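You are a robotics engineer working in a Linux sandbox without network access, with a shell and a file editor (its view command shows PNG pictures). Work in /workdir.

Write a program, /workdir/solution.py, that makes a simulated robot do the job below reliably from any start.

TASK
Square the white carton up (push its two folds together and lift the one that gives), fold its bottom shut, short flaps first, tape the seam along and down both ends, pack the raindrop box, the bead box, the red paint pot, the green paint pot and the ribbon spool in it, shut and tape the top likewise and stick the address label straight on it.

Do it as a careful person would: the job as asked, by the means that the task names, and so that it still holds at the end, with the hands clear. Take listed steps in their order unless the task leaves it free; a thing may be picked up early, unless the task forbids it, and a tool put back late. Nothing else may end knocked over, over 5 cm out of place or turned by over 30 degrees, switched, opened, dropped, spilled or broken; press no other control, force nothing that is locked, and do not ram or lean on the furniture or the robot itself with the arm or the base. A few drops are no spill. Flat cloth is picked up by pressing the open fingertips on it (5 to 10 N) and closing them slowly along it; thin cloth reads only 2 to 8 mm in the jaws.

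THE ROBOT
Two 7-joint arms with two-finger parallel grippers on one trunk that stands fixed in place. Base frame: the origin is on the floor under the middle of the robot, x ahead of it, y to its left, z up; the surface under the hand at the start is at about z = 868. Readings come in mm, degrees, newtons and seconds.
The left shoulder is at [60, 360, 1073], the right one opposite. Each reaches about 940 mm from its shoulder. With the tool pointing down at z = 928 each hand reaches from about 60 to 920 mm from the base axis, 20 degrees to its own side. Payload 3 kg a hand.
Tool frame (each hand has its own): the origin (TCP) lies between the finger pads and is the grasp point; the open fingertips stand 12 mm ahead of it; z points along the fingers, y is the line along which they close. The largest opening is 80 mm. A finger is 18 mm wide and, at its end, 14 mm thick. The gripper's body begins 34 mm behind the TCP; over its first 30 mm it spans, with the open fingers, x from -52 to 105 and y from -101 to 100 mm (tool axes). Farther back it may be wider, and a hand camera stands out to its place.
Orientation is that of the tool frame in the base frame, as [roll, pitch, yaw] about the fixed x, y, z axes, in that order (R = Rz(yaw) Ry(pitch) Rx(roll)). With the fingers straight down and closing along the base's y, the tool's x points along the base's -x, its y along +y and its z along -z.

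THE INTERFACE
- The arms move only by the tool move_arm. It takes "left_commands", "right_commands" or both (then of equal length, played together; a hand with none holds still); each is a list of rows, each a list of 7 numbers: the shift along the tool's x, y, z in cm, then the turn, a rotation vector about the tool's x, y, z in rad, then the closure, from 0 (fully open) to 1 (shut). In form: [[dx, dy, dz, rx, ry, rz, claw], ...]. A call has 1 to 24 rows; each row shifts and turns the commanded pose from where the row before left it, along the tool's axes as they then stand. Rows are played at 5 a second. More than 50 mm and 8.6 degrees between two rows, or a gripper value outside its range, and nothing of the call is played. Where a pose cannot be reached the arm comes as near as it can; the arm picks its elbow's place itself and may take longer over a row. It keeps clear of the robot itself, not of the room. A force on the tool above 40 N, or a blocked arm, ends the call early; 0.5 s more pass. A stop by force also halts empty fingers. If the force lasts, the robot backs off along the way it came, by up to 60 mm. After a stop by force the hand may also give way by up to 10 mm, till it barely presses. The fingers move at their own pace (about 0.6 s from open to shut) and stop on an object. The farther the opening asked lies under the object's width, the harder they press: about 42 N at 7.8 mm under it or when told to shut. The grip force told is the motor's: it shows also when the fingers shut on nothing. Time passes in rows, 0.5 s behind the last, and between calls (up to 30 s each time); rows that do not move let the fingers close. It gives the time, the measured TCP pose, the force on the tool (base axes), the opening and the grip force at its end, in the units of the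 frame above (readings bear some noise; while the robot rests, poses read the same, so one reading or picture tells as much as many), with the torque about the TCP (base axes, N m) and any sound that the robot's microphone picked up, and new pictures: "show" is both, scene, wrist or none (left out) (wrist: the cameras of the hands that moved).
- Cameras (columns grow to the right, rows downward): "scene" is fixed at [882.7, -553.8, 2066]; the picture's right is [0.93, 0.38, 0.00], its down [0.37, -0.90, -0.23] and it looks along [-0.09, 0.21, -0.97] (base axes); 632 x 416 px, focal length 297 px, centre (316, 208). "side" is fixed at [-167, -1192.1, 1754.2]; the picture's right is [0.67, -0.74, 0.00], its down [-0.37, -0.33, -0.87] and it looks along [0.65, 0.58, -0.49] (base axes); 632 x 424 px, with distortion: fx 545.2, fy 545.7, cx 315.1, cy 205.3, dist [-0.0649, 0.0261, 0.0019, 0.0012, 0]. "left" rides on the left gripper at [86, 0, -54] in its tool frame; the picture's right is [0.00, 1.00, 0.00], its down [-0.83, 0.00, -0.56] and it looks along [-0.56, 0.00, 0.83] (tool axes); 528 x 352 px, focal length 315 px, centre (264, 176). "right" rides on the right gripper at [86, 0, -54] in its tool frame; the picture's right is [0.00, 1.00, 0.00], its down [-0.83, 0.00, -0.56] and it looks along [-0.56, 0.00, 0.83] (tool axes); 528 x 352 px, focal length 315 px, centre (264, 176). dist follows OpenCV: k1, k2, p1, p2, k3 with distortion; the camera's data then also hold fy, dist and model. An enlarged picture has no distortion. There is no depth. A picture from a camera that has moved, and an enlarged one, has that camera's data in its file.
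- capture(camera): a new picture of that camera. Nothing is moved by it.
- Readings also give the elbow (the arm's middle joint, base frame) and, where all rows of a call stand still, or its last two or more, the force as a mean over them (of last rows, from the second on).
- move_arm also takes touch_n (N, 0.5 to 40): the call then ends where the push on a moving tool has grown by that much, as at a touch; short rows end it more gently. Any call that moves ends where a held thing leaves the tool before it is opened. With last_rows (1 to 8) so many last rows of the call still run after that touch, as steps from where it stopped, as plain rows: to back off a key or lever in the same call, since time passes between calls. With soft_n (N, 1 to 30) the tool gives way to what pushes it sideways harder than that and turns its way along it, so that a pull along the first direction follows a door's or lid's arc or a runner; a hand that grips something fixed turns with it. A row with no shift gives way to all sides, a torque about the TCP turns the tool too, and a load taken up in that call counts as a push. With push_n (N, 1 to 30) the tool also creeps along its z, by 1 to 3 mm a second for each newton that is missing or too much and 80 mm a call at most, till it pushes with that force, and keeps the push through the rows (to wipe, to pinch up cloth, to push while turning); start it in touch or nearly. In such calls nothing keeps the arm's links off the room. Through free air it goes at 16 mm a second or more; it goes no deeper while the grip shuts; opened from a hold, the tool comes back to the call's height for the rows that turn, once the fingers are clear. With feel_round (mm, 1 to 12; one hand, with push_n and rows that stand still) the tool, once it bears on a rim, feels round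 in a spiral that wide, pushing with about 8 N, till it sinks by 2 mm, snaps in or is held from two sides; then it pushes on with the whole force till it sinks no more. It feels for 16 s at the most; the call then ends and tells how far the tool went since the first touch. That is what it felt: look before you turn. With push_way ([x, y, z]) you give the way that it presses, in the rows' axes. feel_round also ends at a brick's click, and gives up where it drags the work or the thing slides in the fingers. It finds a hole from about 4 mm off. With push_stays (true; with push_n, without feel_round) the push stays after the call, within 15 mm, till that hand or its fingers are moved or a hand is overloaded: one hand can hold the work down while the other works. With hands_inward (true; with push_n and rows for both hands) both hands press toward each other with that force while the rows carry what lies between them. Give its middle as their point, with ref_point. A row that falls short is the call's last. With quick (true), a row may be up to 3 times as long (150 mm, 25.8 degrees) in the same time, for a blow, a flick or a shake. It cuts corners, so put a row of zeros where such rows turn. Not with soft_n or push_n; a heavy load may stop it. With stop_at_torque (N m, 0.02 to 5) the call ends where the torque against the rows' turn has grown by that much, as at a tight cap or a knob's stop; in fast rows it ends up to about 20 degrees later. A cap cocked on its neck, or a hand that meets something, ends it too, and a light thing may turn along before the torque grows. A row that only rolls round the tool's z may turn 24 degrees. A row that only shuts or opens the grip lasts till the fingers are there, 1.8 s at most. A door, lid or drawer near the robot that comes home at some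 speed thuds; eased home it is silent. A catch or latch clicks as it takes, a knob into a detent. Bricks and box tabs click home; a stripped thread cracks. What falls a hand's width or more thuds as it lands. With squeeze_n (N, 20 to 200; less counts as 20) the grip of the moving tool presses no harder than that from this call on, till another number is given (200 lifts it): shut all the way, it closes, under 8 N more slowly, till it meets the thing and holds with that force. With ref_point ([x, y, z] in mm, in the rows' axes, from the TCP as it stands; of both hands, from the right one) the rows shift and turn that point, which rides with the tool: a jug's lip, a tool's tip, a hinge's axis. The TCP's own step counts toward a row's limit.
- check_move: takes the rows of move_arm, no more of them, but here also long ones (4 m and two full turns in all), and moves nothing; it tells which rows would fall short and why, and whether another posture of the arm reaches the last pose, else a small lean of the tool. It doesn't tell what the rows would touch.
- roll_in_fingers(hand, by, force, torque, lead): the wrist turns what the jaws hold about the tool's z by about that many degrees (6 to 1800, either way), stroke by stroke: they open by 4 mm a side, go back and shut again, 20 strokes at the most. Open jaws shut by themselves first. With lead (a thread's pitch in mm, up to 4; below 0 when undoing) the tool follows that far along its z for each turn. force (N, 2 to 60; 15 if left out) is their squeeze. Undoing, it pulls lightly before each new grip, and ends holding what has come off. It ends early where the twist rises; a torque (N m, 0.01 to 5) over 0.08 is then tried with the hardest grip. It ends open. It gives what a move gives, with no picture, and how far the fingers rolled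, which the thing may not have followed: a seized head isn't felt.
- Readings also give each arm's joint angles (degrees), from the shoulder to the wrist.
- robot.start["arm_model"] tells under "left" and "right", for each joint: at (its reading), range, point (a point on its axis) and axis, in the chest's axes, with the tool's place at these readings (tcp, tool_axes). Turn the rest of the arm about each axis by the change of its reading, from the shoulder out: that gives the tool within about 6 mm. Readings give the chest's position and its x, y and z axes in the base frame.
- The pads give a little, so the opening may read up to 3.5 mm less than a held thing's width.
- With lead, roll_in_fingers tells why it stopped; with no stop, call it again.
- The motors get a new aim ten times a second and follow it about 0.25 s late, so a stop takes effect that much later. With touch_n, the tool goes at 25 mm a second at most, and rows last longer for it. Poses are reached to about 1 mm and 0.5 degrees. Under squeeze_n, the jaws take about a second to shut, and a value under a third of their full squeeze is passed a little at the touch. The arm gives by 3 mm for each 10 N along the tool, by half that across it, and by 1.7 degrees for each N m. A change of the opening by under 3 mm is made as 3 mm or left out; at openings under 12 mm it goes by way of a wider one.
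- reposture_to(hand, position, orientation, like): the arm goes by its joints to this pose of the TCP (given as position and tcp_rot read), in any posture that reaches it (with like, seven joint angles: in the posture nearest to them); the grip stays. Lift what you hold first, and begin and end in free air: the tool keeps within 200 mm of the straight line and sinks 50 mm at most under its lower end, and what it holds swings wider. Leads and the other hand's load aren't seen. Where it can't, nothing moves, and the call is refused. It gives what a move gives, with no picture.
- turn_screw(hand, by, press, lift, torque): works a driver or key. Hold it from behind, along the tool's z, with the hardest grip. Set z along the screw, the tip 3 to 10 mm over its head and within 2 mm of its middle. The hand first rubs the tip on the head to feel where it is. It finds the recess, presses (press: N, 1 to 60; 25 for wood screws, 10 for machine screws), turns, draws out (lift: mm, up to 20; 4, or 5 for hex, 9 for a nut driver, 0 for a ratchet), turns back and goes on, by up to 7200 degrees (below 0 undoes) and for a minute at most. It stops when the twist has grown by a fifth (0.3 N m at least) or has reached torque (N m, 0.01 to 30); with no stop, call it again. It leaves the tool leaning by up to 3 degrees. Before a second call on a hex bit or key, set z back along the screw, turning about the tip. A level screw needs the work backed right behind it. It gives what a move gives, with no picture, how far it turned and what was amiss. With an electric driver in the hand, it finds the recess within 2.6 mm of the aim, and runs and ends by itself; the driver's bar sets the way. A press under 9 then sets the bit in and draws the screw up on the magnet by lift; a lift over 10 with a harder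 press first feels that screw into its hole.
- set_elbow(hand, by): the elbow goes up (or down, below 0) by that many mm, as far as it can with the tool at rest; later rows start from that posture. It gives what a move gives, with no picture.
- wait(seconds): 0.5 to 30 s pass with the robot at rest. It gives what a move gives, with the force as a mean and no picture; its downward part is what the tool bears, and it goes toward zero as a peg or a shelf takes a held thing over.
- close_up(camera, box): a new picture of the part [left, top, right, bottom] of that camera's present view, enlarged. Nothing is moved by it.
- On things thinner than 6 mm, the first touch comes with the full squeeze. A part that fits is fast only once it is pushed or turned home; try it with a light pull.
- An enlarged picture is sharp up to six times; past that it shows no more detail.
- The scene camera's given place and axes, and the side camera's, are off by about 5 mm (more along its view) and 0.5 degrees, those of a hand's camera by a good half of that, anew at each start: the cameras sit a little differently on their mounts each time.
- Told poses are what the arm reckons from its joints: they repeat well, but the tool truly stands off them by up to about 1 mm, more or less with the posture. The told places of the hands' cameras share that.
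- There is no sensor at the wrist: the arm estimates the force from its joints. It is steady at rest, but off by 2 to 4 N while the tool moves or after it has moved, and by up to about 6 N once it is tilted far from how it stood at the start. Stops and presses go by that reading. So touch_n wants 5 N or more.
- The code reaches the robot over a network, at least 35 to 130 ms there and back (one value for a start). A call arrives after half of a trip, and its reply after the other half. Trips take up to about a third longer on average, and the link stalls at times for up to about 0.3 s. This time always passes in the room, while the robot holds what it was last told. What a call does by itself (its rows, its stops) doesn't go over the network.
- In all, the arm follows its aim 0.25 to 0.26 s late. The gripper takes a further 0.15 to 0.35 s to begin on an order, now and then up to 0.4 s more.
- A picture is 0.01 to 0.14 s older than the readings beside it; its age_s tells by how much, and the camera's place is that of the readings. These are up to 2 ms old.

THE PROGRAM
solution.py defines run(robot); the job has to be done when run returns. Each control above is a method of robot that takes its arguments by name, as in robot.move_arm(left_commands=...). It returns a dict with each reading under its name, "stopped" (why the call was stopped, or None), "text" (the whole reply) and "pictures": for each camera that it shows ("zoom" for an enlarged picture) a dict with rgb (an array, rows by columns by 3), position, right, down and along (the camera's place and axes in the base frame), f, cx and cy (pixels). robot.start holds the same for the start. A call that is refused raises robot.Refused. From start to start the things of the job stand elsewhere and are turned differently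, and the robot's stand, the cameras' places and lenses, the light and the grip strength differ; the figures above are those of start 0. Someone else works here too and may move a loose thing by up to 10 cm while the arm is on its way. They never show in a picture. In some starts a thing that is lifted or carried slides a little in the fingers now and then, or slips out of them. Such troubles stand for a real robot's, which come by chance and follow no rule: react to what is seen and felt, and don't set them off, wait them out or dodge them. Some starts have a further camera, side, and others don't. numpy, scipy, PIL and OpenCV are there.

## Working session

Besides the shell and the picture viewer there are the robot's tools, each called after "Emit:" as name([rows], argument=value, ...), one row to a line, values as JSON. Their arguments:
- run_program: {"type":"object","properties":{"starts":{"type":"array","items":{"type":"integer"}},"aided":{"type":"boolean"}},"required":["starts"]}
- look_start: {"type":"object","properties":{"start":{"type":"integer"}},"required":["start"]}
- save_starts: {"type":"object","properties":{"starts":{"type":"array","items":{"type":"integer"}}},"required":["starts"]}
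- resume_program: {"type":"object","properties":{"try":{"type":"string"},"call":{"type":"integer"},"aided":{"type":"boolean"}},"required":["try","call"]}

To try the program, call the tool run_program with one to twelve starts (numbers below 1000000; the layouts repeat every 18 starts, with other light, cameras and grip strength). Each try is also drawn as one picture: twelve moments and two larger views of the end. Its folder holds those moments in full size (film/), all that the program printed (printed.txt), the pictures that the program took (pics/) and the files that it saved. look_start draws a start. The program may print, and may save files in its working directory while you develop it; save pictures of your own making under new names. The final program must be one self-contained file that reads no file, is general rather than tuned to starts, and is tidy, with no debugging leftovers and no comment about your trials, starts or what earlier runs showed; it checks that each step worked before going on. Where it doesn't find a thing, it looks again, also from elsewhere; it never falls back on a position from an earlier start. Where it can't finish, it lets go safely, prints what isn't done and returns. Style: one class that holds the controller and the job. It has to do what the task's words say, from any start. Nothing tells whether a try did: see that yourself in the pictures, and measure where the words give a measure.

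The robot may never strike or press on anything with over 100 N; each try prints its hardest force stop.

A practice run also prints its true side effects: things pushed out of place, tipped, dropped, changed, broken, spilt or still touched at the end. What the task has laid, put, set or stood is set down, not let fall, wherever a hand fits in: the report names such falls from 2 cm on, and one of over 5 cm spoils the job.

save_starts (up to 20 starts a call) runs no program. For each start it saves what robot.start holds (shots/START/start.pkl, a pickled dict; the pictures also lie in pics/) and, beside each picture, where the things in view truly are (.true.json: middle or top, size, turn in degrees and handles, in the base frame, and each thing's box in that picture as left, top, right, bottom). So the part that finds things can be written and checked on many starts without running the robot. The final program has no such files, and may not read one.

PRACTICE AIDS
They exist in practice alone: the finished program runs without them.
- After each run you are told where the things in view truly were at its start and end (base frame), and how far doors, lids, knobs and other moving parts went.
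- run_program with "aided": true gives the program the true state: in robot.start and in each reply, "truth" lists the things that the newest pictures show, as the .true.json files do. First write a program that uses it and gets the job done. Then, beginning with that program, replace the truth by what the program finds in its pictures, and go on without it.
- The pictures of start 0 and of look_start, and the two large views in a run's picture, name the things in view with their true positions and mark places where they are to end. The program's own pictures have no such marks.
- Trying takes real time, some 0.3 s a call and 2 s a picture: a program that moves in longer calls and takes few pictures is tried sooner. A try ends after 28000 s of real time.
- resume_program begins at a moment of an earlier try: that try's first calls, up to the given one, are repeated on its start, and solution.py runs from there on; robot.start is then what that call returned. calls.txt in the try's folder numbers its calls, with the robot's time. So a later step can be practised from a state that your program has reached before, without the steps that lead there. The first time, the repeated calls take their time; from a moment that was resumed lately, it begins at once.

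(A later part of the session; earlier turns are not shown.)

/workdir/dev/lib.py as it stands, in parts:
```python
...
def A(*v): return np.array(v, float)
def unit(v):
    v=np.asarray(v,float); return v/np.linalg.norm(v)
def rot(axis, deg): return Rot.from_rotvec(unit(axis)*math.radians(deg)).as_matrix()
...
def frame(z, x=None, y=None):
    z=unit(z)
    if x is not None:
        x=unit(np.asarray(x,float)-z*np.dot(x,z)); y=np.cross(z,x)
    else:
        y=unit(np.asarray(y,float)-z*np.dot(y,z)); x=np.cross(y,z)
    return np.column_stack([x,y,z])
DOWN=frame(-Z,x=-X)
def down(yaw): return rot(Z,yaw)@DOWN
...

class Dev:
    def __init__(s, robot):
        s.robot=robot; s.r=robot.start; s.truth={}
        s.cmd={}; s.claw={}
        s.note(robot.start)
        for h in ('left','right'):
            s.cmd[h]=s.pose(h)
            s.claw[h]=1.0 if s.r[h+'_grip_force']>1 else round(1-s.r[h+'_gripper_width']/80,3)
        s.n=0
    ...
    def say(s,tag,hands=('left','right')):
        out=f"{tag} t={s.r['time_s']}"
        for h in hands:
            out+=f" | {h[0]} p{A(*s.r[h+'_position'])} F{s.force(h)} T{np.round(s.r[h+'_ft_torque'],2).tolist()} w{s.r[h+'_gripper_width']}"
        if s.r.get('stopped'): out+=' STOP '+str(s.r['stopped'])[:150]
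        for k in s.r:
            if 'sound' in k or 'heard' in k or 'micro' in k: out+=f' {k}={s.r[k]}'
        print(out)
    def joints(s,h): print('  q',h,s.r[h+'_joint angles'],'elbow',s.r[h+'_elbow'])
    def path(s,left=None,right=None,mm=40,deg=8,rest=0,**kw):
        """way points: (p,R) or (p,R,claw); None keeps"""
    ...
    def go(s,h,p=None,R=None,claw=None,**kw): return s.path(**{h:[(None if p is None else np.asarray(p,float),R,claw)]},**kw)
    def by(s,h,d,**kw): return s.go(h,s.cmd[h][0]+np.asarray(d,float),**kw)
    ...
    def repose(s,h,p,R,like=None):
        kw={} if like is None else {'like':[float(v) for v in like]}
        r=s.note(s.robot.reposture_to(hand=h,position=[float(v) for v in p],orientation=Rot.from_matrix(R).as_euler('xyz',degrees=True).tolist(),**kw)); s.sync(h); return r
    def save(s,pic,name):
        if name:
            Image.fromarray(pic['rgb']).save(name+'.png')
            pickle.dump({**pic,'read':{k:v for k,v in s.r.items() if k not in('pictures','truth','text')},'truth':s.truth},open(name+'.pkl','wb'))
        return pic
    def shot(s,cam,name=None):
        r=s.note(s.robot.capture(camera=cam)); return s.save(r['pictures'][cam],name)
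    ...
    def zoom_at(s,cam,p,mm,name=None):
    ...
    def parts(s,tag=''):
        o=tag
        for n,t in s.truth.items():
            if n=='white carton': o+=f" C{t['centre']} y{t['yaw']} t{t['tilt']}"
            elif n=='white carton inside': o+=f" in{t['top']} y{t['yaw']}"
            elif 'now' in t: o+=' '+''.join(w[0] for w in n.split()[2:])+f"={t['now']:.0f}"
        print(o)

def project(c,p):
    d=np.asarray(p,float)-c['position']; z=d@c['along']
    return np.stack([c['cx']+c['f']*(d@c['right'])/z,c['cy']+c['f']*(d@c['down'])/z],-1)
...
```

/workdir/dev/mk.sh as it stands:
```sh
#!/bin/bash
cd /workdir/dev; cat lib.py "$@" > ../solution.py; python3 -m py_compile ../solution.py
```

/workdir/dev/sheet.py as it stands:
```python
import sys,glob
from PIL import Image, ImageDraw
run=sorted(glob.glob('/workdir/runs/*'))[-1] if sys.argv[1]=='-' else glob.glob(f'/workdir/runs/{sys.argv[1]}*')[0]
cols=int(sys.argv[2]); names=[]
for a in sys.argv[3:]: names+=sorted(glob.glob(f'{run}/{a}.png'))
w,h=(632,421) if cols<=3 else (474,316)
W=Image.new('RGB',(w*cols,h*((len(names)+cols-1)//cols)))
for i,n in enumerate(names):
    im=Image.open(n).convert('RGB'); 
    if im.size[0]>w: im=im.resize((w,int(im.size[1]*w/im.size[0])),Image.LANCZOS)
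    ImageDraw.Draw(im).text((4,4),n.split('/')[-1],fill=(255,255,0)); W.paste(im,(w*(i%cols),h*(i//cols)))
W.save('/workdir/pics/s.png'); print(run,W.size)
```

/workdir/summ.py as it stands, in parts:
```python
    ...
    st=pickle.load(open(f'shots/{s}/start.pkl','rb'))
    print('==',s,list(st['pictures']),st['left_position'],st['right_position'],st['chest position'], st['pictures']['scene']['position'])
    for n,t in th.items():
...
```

View /workdir/pics/s.png

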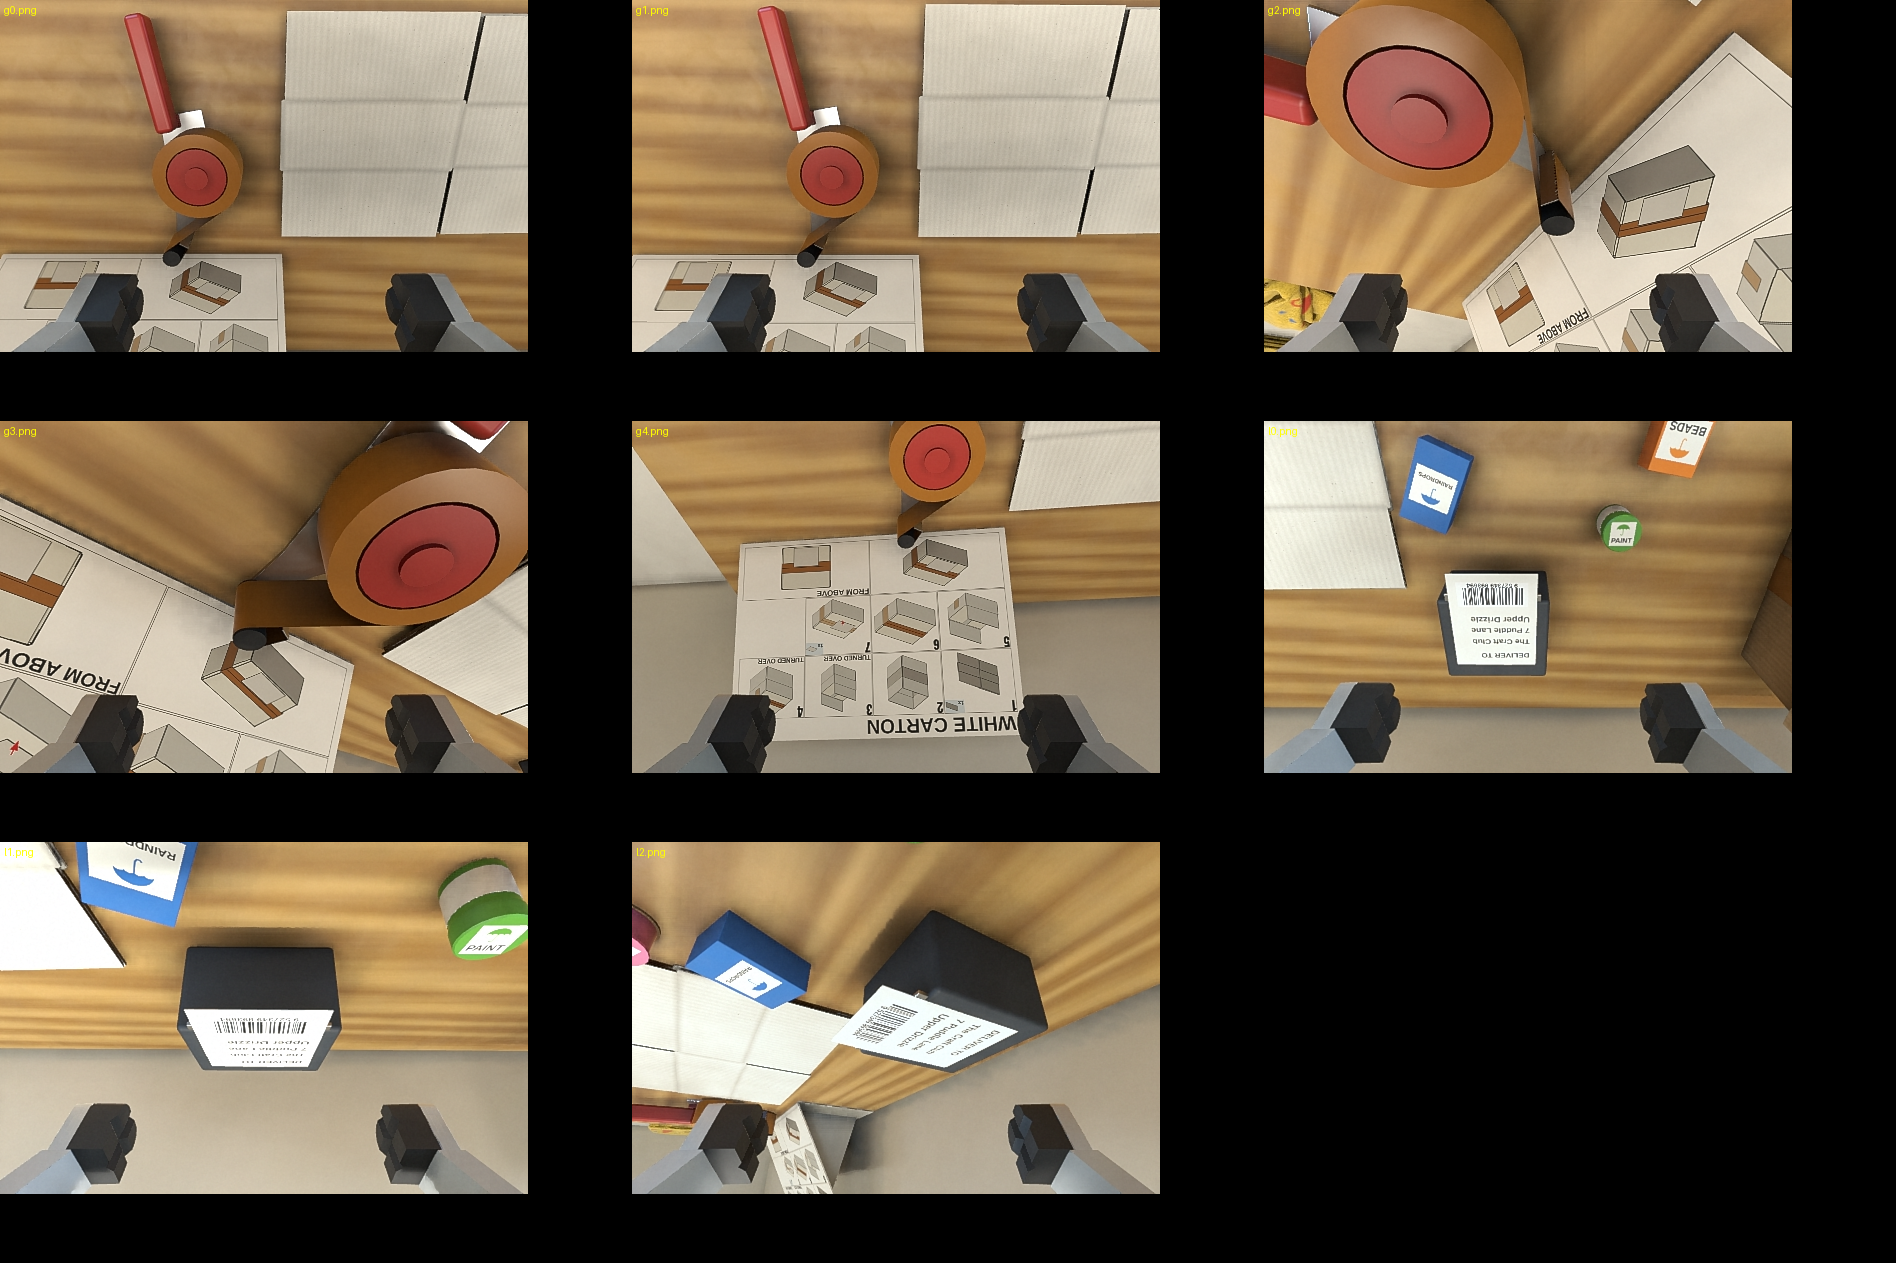

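```bash
cd /workdir/dev; cat > maps.py <<'E'
from lib import *
def topdown(c,z,x0=300,x1=1100,y0=-900,y1=600,s=2.5):
    xs=np.arange(x1,x0,-s); ys=np.arange(y1,y0,-s)
    P=np.stack([*np.meshgrid(xs,ys,indexing='ij'),np.full((len(xs),len(ys)),z)],-1)
    uv=project(c,P).astype(np.float32)
    return cv2.remap(c['rgb'],uv[...,0],uv[...,1],cv2.INTER_CUBIC)
if __name__=='__main__':
  W=np.zeros((320*6,600*3,3),np.uint8)
  for s in range(18):
    st=pickle.load(open(f'../shots/{s}/start.pkl','rb'))
    im=topdown(st['pictures']['scene'],872).copy()
    for x in range(400,1100,100): cv2.line(im,(0,int((1100-x)/2.5)),(600,int((1100-x)/2.5)),(0,255,255) if x==500 else (120,120,120),1)
    cv2.line(im,(240,0),(240,320),(0,255,255),1)
    for y in (360,-360): cv2.circle(im,(int((600-y)/2.5),int((1100-60)/2.5)),320,(255,0,255),1)
    cv2.putText(im,str(s),(5,25),0,.9,(255,255,0),2)
    W[320*(s//3):320*(s//3+1),600*(s%3):600*(s%3+1)]=im
  Image.fromarray(W).save('../pics/s.png')
E
python3 maps.py
```

```text
(no output)
```

View /workdir/pics/s.png

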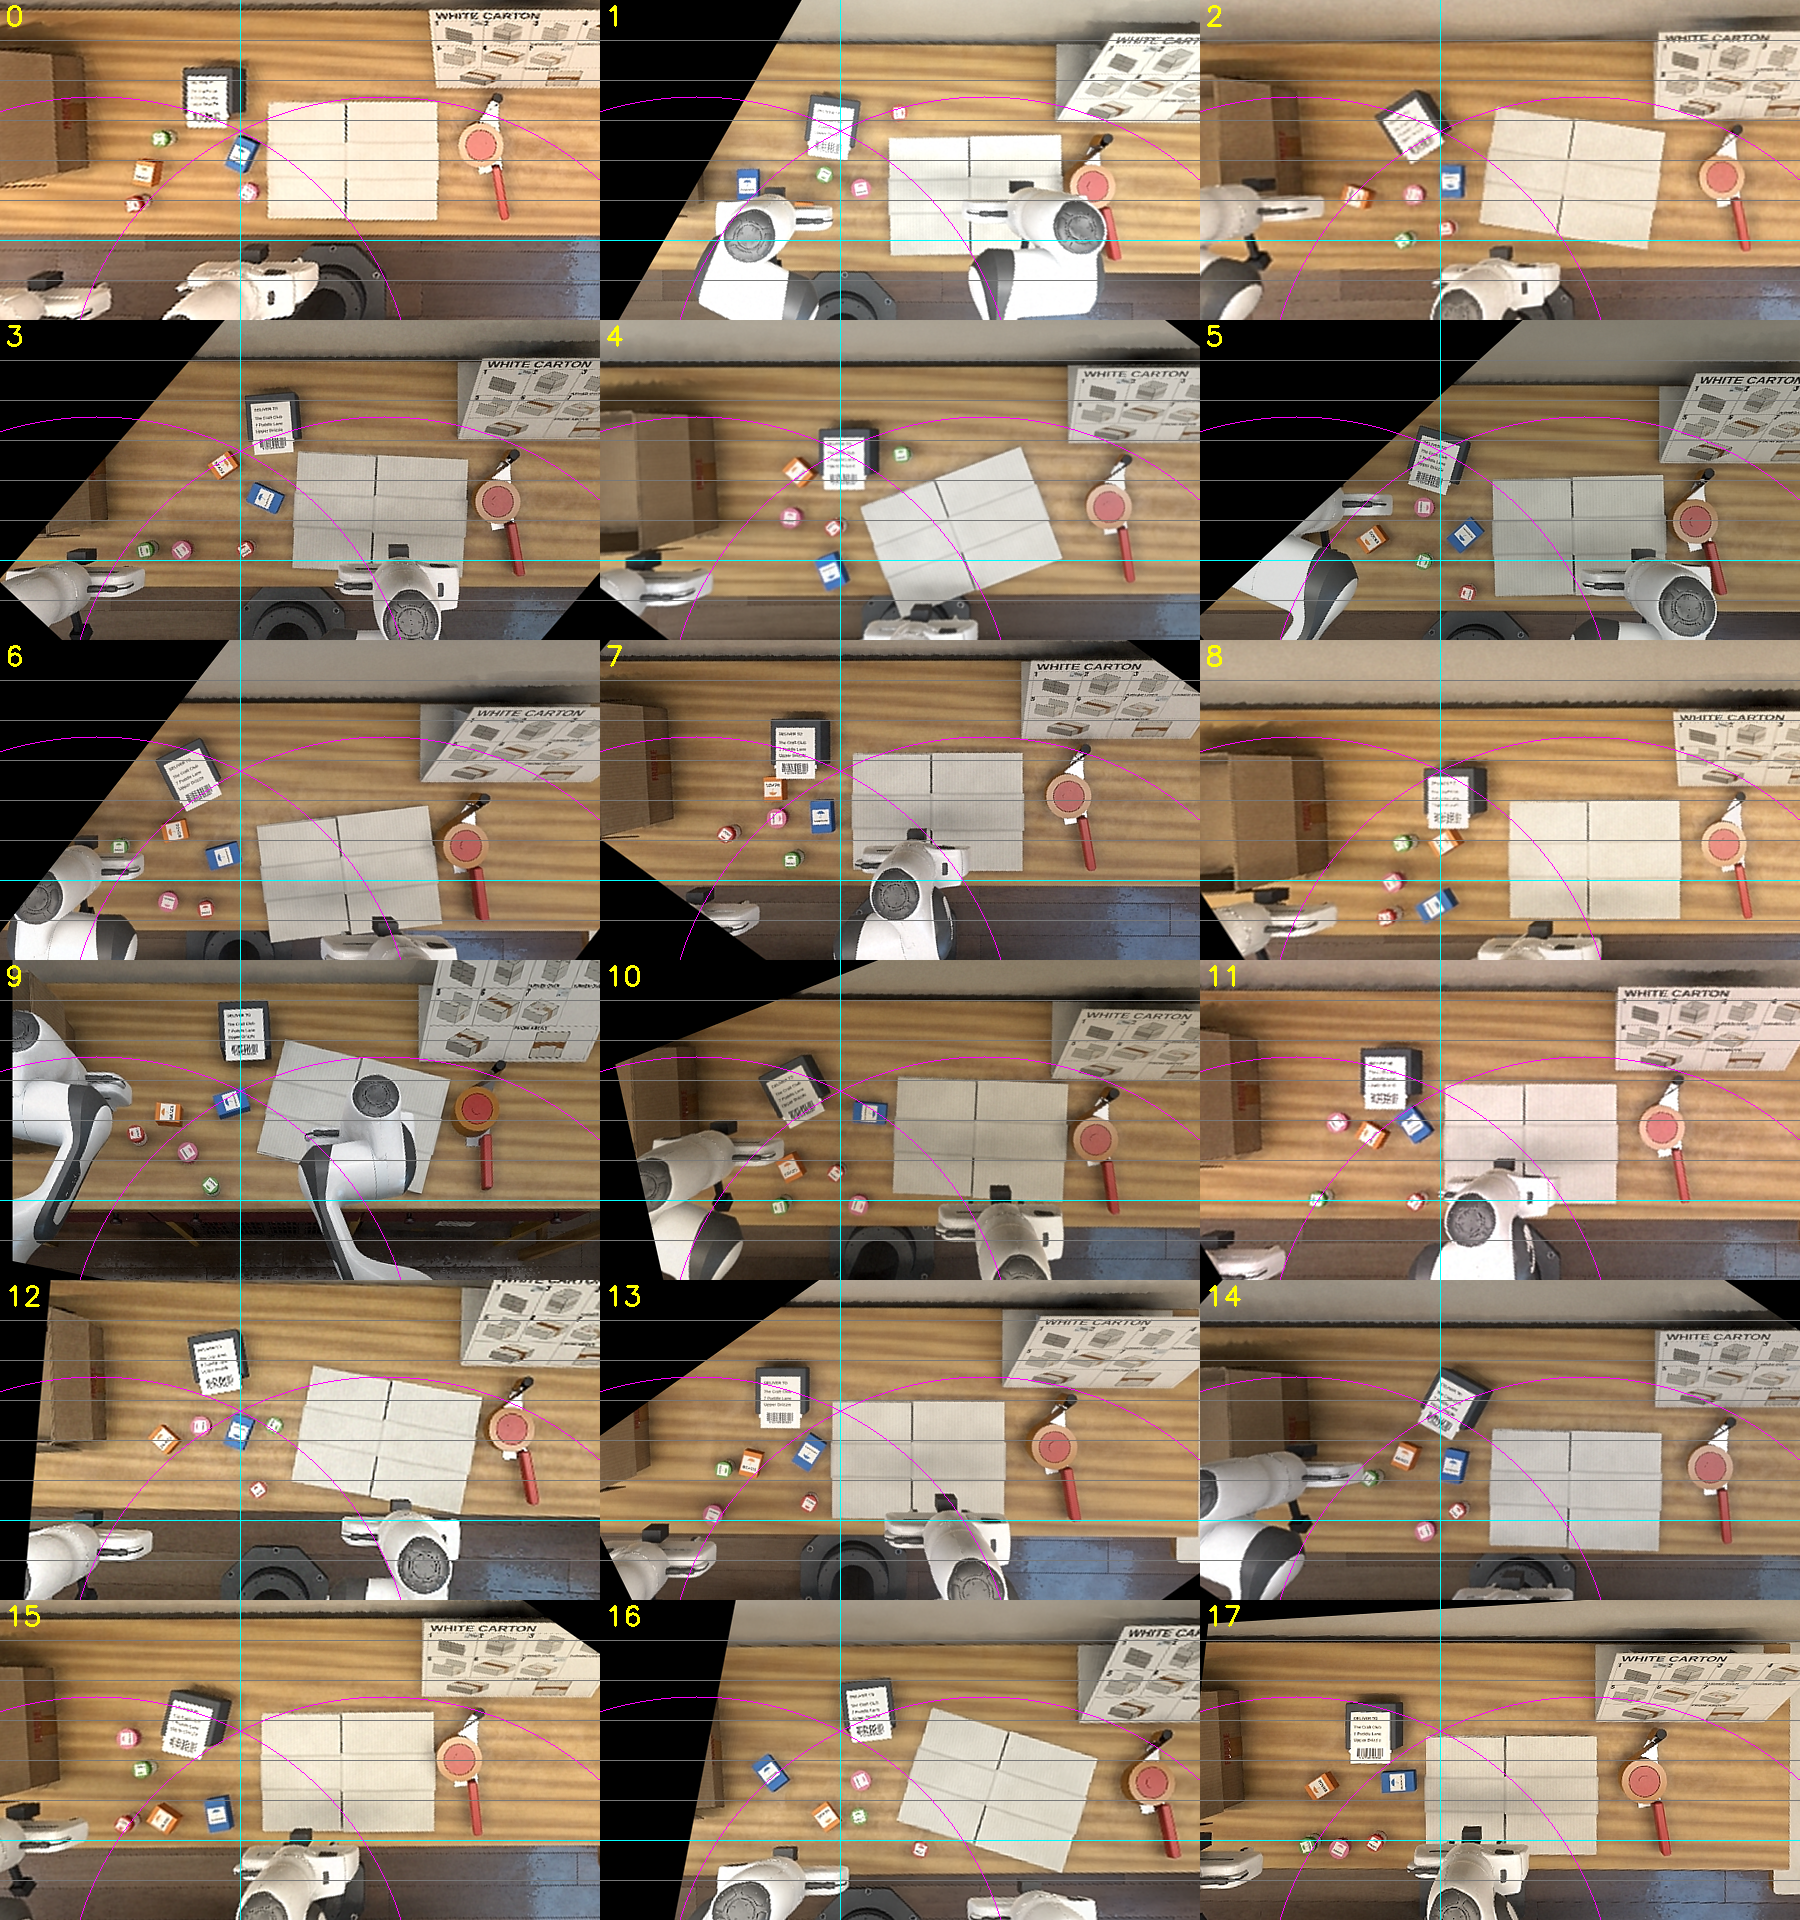

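```bash
cd /workdir/dev; cat > e2.py <<'E'
def run(robot):
    d=Dev(robot)
    C=A(560,-280,868)
    yl=C[1]+115; yr=C[1]-315
    RL=rot(X,-15)@down(-90); RR=rot(X,15)@down(90)
    d.path(left=[(A(560,yl+35,1000),RL,.5)],right=[(A(560,yr-30,1000),RR,.5)])
    d.zoom_at('side',A(560,yr,1020),450,'a0'); d.zoom_at('scene',A(560,yr,1020),450,'a1')
    d.path(left=[(A(560,yl+35,884),)],right=[(A(560,yr-30,884),)],mm=20); d.say('down')
    d.go('left',A(560,yl+14,884),mm=10)
    for i in range(8):
        d.by('right',[0,4,0],mm=4); d.say('push'); d.parts()
    d.zoom_at('side',A(560,-380,900),700,'a2'); d.parts()
    for i in range(5):
        d.by('right',[0,5,0],mm=4); d.say('push'); d.parts()
    d.zoom_at('side',A(560,-380,900),700,'a3'); d.parts()
E
./mk.sh e2.py
```

```text
(no output)
```

Emit:
run_program(starts=[8], aided=true)

```text
start 8: the program ran to its end; ended at 17 s after 20 calls; force stops 0; side effects: order carton back is still touched; order gun is still touched; picture: runs/004_start8/film.png
truly, at the start (base frame, mm): white carton middle [560.0, -280.0, 870.0], turned -90.0 degrees; raindrop box middle [450.0, 10.0, 884.0], turned -150.0 degrees; white carton inside top [520.0, -280.0, 971.0], turned -90.0 degrees; bead box middle [606.0, -15.0, 885.0], turned -148.0 degrees; red paint pot middle [426.0, 121.0, 890.0], turned 10.0 degrees; green paint pot middle [607.0, 82.0, 890.0], turned 20.0 degrees; ribbon spool middle [508.0, 117.0, 881.0], turned 32.0 degrees; address label middle [708.0, -50.0, 943.0], turned -90.0 degrees; white carton left bottom flap middle [468.0, -265.0, 877.0], turned to 0.0 degrees (shut 90.0, open 0.0); white carton back bottom flap middle [464.0, -480.0, 881.0], turned to 0.0 degrees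 (shut 90.0, open 0.0); white carton front bottom flap middle [464.0, -280.0, 870.0], turned to 0.0 degrees (shut 90.0, open 0.0); white carton left wall middle [560.0, -265.0, 877.0], turned to 2.0 degrees (shut 90.0, open 0.0); white carton back wall middle [560.0, -480.0, 881.0], turned to 178.0 degrees (shut 90.0, open 0.0); white carton left top flap middle [652.0, -265.0, 877.0], turned to 0.0 degrees (shut 90.0, open 0.0); white carton back top flap middle [656.0, -480.0, 881.0], turned to 0.0 degrees (shut 90.0, open 0.0); white carton front top flap middle [656.0, -280.0, 870.0], turned to 0.0 degrees (shut 90.0, open 0.0)
truly, at the end (base frame, mm): white carton middle [560.0, -280.0, 872.0], turned -90.0 degrees; raindrop box middle [450.0, 10.0, 884.0], turned -150.0 degrees; white carton inside top [520.0, -282.0, 974.0], turned -90.0 degrees; bead box middle [606.0, -15.0, 885.0], turned -148.0 degrees; red paint pot middle [426.0, 121.0, 890.0], turned 10.0 degrees; green paint pot middle [607.0, 82.0, 890.0], turned 20.0 degrees; ribbon spool middle [508.0, 117.0, 881.0], turned 32.0 degrees; address label middle [708.0, -50.0, 943.0], turned -90.0 degrees; red tape gun middle [571.0, -663.0, 897.0], turned 6.0 degrees; white carton back wall middle [560.0, -480.0, 879.0], turned to 178.0 degrees (shut 90.0, open 0.0); white carton left wall middle [560.0, -265.0, 879.0], turned to 2.0 degrees (shut 90.0, open 0.0); white carton right bottom flap middle [467.0, -495.0, 871.0], turned to -0.0 degrees (shut 90.0, open 0.0); white carton back top flap middle [656.0, -480.0, 879.0], turned to 0.0 degrees (shut 90.0, open 0.0); white carton back bottom flap middle [463.0, -480.0, 879.0], turned to 0.0 degrees (shut 90.0, open 0.0); white carton left bottom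 flap middle [468.0, -265.0, 879.0], turned to 0.0 degrees (shut 90.0, open 0.0); white carton left top flap middle [653.0, -265.0, 879.0], turned to 0.0 degrees (shut 90.0, open 0.0)
truly, parts that move: white carton left bottom flap turns from 90 (shut) to 0 (open) degrees: 0 at the start, 0 to 0 on the way, 0 at the end; white carton back bottom flap turns from 90 (shut) to 0 (open) degrees: 0 at the start, 0 to 0 on the way, 0 at the end; white carton front bottom flap turns from 90 (shut) to 0 (open) degrees: 0 at the start, 0 to 0 on the way, -0 at the end; white carton left wall turns from 90 (shut) to 0 (open) degrees: 2 at the start, 2 to 2 on the way, 2 at the end; white carton back wall turns from 90 (shut) to 0 (open) degrees: 178 at the start, 178 to 178 on the way, 178 at the end; white carton left top flap turns from 90 (shut) to 0 (open) degrees: 0 at the start, 0 to 0 on the way, 0 at the end; white carton back top flap turns from 90 (shut) to 0 (open) degrees: 0 at the start, 0 to 0 on the way, 0 at the end; white carton front top flap turns from 90 (shut) to 0 (open) degrees: 0 at the start, 0 to 0 on the way, 0 at the end
f=0 lw=2 bw=178 ltf=0 btf=0 ftf=0 rtf=-0
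push t=10.8 | l p[ 559.3 -151.6  884. ] F[0.9 0.  0.1] T[0.0, 0.06, 0.05] w40.0 | r p[ 563.1 -603.8  892.7] F[ 2.  -0.1 17.5] T[-1.85, 0.22, 0.19] w40.0
 C[560.0, -280.0, 870.0] y-90.0 t0 in[520.0, -280.0, 972.0] y-90.0 lbf=0 bbf=0 fbf=0 lw=2 bw=178 ltf=0 btf=0 ftf=0 rtf=-0
push t=11.6 | l p[ 559.2 -151.7  884. ] F[1.  0.1 0.1] T[-0.01, 0.06, 0.05] w40.0 | r p[ 563.  -601.3  892.9] F[ 2.4 -3.7 17.3] T[-1.66, 0.24, 0.26] w40.0
 C[560.0, -280.0, 870.0] y-90.0 t0 in[520.0, -280.0, 972.0] y-90.0 lbf=0 bbf=0 fbf=0 lw=2 bw=178 ltf=0 btf=0 ftf=0 rtf=-0
push t=12.3 | l p[ 559.2 -151.6  884.1] F[0.6 0.4 0.1] T[-0.1, 0.04, 0.02] w40.0 | r p[ 563.  -596.2  893.1] F[ 1.4 -2.8 16.4] T[-1.57, 0.23, 0.24] w40.0
 C[560.0, -280.0, 871.0] y-90.0 t1 in[520.0, -281.0, 973.0] y-90.0 lbf=0 bbf=0 fbf=0 lw=2 bw=178 ltf=0 btf=0 ftf=0 rtf=-0
 C[560.0, -280.0, 871.0] y-90.0 t1 in[520.0, -281.0, 973.0] y-90.0 lbf=0 bbf=0 fbf=0 lw=2 bw=178 ltf=0 btf=0 ftf=0 rtf=-0
push t=13.5 | l p[ 559.2 -151.6  884. ] F[0.7 0.4 0.2] T[-0.09, 0.07, 0.03] w40.0 | r p[ 562.9 -591.8  892.9] F[ 1.1 -2.4 18.1] T[-1.88, 0.06, 0.15] w40.0
 C[560.0, -280.0, 871.0] y-90.0 t1 in[520.0, -281.0, 973.0] y-90.0 lbf=0 bbf=0 fbf=-0 lw=2 bw=178 ltf=0 btf=0 ftf=0 rtf=-0
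push t=14.4 | l p[ 559.3 -151.6  884. ] F[0.7 0.4 0.2] T[-0.08, 0.06, 0.03] w40.0 | r p[ 562.8 -587.9  893. ] F[-0.1 -5.  17.6] T[-1.81, 0.02, 0.1] w40.0
 C[560.0, -280.0, 872.0] y-90.0 t1 in[520.0, -282.0, 974.0] y-90.0 lbf=0 bbf=0 fbf=-0 lw=2 bw=178 ltf=0 btf=0 ftf=0 rtf=-0
push t=15.4 | l p[ 559.3 -151.6  884. ] F[0.9 0.2 0.4] T[-0.08, 0.04, 0.01] w40.0 | r p[ 563.3 -581.2  892.9] F[-0.9 -0.7 16.7] T[-1.88, 0.0, 0.05] w40.0
 C[560.0, -280.0, 872.0] y-90.0 t1 in[520.0, -282.0, 974.0] y-90.0 lbf=0 bbf=0 fbf=-0 lw=2 bw=178 ltf=0 btf=0 ftf=0 rtf=-0
push t=16.3 | l p[ 559.3 -151.7  884. ] F[0.8 0.3 0.5] T[-0.1, 0.04, 0.01] w40.0 | r p[ 563.1 -578.4  893.5] F[ 0.4 -4.1 15.9] T[-1.71, 0.06, 0.23] w40.0
 C[560.0, -280.0, 872.0] y-90.0 t1 in[520.0, -282.0, 973.0] y-90.0 lbf=0 bbf=0 fbf=-0 lw=2 bw=178 ltf=0 btf=0 ftf=0 rtf=-0
push t=17.3 | l p[ 559.3 -151.6  884. ] F[0.8 0.3 0.5] T[-0.1, 0.04, 0.01] w40.0 | r p[ 562.7 -573.3  893.5] F[ 2.1 -4.5 16.1] T[-1.63, 0.11, 0.16] w40.0
 C[560.0, -280.0, 872.0] y-90.0 t1 in[520.0, -282.0, 974.0] y-90.0 lbf=0 bbf=0 fbf=-0 lw=2 bw=178 ltf=0 btf=0 ftf=0 rtf=-0
 C[560.0, -280.0, 872.0] y-90.0 t1 in[520.0, -282.0, 974.0] y-90.0 lbf=0 bbf=0 fbf=-0 lw=2 bw=178 ltf=0 btf=0 ftf=0 rtf=-0
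```

```bash
cd /workdir/dev; python3 sheet.py - 2 'a?'
```

```text
/workdir/runs/004_start8 (1264, 842)
```

View /workdir/pics/s.png

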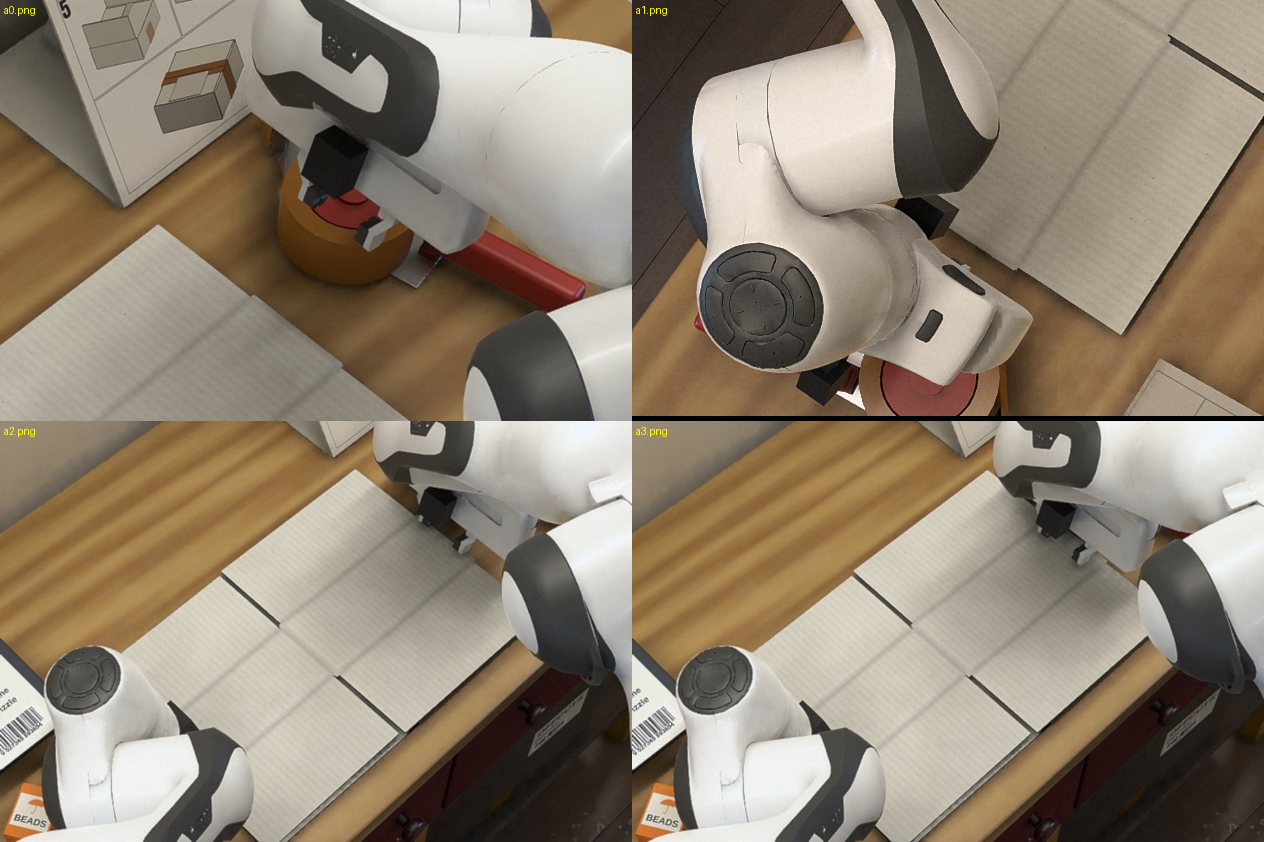

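```bash
cd /workdir/dev; python3 - <<'E'
s=open('lib.py').read()
s=s.replace("class Dev:","_log=None\ndef log(*a):\n    global _log\n    if _log is None: _log=open('log.txt','w')\n    print(*a,file=_log,flush=True)\n\nclass Dev:")
a,b=s.split("class Dev:")
b=b.replace("print(","log(")
open('lib.py','w').write(a+"class Dev:"+b)
E
cat > L <<'E'
#!/bin/bash
cat $(ls -d /workdir/runs/* | tail -1)/log.txt
E
chmod +x L
cat > e3.py <<'E'
def run(robot):
    d=Dev(robot)
    c=robot.start['pictures']['scene']
    P=A(640,-420,1350)
    z=unit(c['position']-P)
    f=unit(X-z*z[0])
    for i,R in enumerate([frame(f,x=z),frame(f,y=z),frame(f,x=-z)]):
        if i==0: d.repose('right',P,R)
        else: d.go('right',P,R)
        d.say('v'); d.joints('right')
        d.zoom_at('scene',P-f*110,480,f'a{i}')
E
./mk.sh e3.py
```

```text
(no output)
```

Emit:
run_program(starts=[8])

```text
start 8: the program ran to its end; ended at 10 s after 6 calls; force stops 0; side effects: none; picture: runs/005_start8/film.png
truly, at the start (base frame, mm): white carton middle [560.0, -280.0, 870.0], turned -90.0 degrees; raindrop box middle [450.0, 10.0, 884.0], turned -150.0 degrees; white carton inside top [520.0, -280.0, 971.0], turned -90.0 degrees; bead box middle [606.0, -15.0, 885.0], turned -148.0 degrees; red paint pot middle [426.0, 121.0, 890.0], turned 10.0 degrees; green paint pot middle [607.0, 82.0, 890.0], turned 20.0 degrees; ribbon spool middle [508.0, 117.0, 881.0], turned 32.0 degrees; address label middle [708.0, -50.0, 943.0], turned -90.0 degrees; white carton left bottom flap middle [468.0, -265.0, 877.0], turned to 0.0 degrees (shut 90.0, open 0.0); white carton back bottom flap middle [464.0, -480.0, 881.0], turned to 0.0 degrees (shut 90.0, open 0.0); white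 carton front bottom flap middle [464.0, -280.0, 870.0], turned to 0.0 degrees (shut 90.0, open 0.0); white carton left wall middle [560.0, -265.0, 877.0], turned to 2.0 degrees (shut 90.0, open 0.0); white carton back wall middle [560.0, -480.0, 881.0], turned to 178.0 degrees (shut 90.0, open 0.0); white carton left top flap middle [652.0, -265.0, 877.0], turned to 0.0 degrees (shut 90.0, open 0.0); white carton back top flap middle [656.0, -480.0, 881.0], turned to 0.0 degrees (shut 90.0, open 0.0); white carton front top flap middle [656.0, -280.0, 870.0], turned to 0.0 degrees (shut 90.0, open 0.0)
truly, at the end (base frame, mm): white carton middle [560.0, -280.0, 870.0], turned -90.0 degrees; raindrop box middle [450.0, 10.0, 884.0], turned -150.0 degrees; white carton inside top [520.0, -280.0, 971.0], turned -90.0 degrees; bead box middle [606.0, -15.0, 885.0], turned -148.0 degrees; red paint pot middle [426.0, 121.0, 890.0], turned 10.0 degrees; green paint pot middle [607.0, 82.0, 890.0], turned 20.0 degrees; ribbon spool middle [508.0, 117.0, 881.0], turned 32.0 degrees; address label middle [708.0, -50.0, 943.0], turned -90.0 degrees; label feeder middle [731.0, -50.0, 905.0], turned -90.0 degrees; open cardboard box middle [667.0, 478.0, 988.0], turned -87.0 degrees
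truly, parts that move: white carton left bottom flap turns from 90 (shut) to 0 (open) degrees: 0 at the start, 0 to 0 on the way, 0 at the end; white carton back bottom flap turns from 90 (shut) to 0 (open) degrees: 0 at the start, 0 to 0 on the way, 0 at the end; white carton front bottom flap turns from 90 (shut) to 0 (open) degrees: 0 at the start, 0 to 0 on the way, 0 at the end; white carton left wall turns from 90 (shut) to 0 (open) degrees: 2 at the start, 2 to 2 on the way, 2 at the end; white carton back wall turns from 90 (shut) to 0 (open) degrees: 178 at the start, 178 to 178 on the way, 178 at the end; white carton left top flap turns from 90 (shut) to 0 (open) degrees: 0 at the start, 0 to 0 on the way, 0 at the end; white carton back top flap turns from 90 (shut) to 0 (open) degrees: 0 at the start, 0 to 0 on the way, 0 at the end; white carton front top flap turns from 90 (shut) to 0 (open) degrees: 0 at the start, 0 to 0 on the way, 0 at the end
```

```bash
cd /workdir/dev; ./L; cat > handview.py <<'E'
from lib import *
import glob
run=sorted(glob.glob('/workdir/runs/*'))[-1]
out=[]
for i in range(3):
    c=pickle.load(open(f'{run}/a{i}.pkl','rb')); r=c['read']
    p=A(*r['right_position']); R=Rot.from_euler('xyz',r['right_tcp_rot'],degrees=True).as_matrix()
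    a=R[:,1] if i!=1 else R[:,0]
    us=np.arange(-150,150,.5); vs=np.arange(-280,40,.5)
    P=p+us[None,:,None]*a+vs[:,None,None]*R[:,2]
    uv=project(c,P).astype(np.float32); im=cv2.remap(c['rgb'],uv[...,0],uv[...,1],cv2.INTER_CUBIC)
    for u in range(-150,150,50): cv2.line(im,(2*(u+150),0),(2*(u+150),640),(0,255,255),1); cv2.putText(im,str(u),(2*(u+150),12),0,.45,(255,0,0))
    for v in range(-250,40,50): cv2.line(im,(0,2*(v+280)),(600,2*(v+280)),(0,255,255),1); cv2.putText(im,str(v),(0,2*(v+280)),0,.45,(255,0,0))
    out.append(im)
Image.fromarray(np.hstack(out)).save('../pics/s.png')
E
python3 handview.py
```

```text
v t=3.7 | l p[ 519.9  124.  1151.1] F[0.9 0.1 0.4] T[0.04, -0.03, 0.11] w79.9 | r p[ 640.1 -420.  1349.8] F[ 2.7  1.3 -2.1] T[0.13, -0.2, -0.12] w79.9
  q right [45.9, -21.8, -54.9, 111.0, -125.5, -8.0, -56.2] elbow [58.1, -459.9, 1384.1]
v t=6.8 | l p[ 520.   123.7 1151.1] F[0.8 0.2 0.2] T[0.04, 0.03, -0.03] w79.9 | r p[ 640.  -420.1 1350.3] F[ 2.9  0.5 -2.1] T[0.26, -0.13, -0.04] w79.9
  q right [43.5, -19.4, -51.0, 106.7, -144.4, -9.5, -124.1] elbow [63.0, -445.0, 1387.9]
v t=10.0 | l p[ 519.9  124.1 1151. ] F[ 0.4  0.5 -0.4] T[0.1, 0.03, 0.06] w79.9 | r p[ 640.4 -419.7 1350.6] F[ 3.6  1.3 -1.6] T[0.19, -0.17, 0.05] w79.9
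  q right [45.4, -19.2, -49.2, 104.0, -164.5, -10.0, -192.9] elbow [67.0, -441.1, 1388.8]
```

View /workdir/pics/s.png

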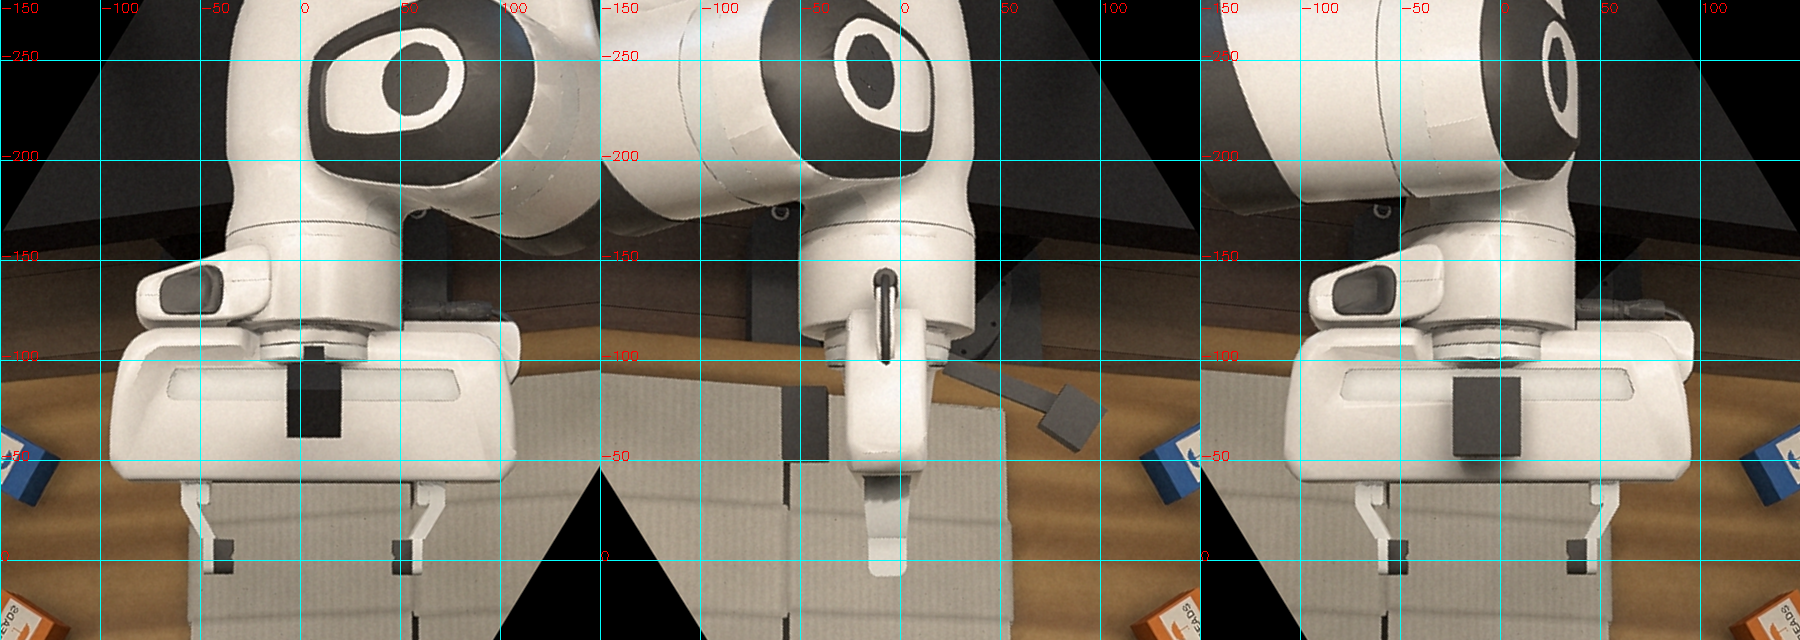

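```bash
cd /workdir/dev
cat > e2.py <<'E'
def run(robot):
    d=Dev(robot)
    d.go('right',A(560,-400,920),DOWN,0.0)
    d.go('right',A(560,-400,880),touch_n=6,mm=10); d.say('touch',['right'])
    d.by('right',[0,60,0],mm=15); d.say('drag',['right'])
    d.by('right',[0,0,80]); d.shot('scene'); d.parts()
    C=A(*d.truth['white carton']['centre'])
    yl=C[1]+115; yr=C[1]-315
    RL=down(-90); RR=down(90)
    d.path(left=[(A(560,yl+20,1000),RL,.5)],right=[(A(560,yr-20,1000),RR,.5)])
    d.path(left=[(A(560,yl+20,883),)],right=[(A(560,yr-20,883),)],mm=20); d.say('down')
    d.go('left',A(560,yl+10,883),mm=10)
    d.by('right',[0,8,0],mm=4)
    for i in range(8):
        d.by('right',[0,2,0],mm=4); d.say('push'); d.parts()
    d.zoom_at('side',A(560,-320,900),700,'a2'); d.parts()
    for i in range(5):
        d.by('right',[0,2,10],mm=5); d.say('push'); d.parts()
    d.zoom_at('side',A(560,-320,900),700,'a3'); d.parts()
E
./mk.sh e2.py
```

```text
(no output)
```

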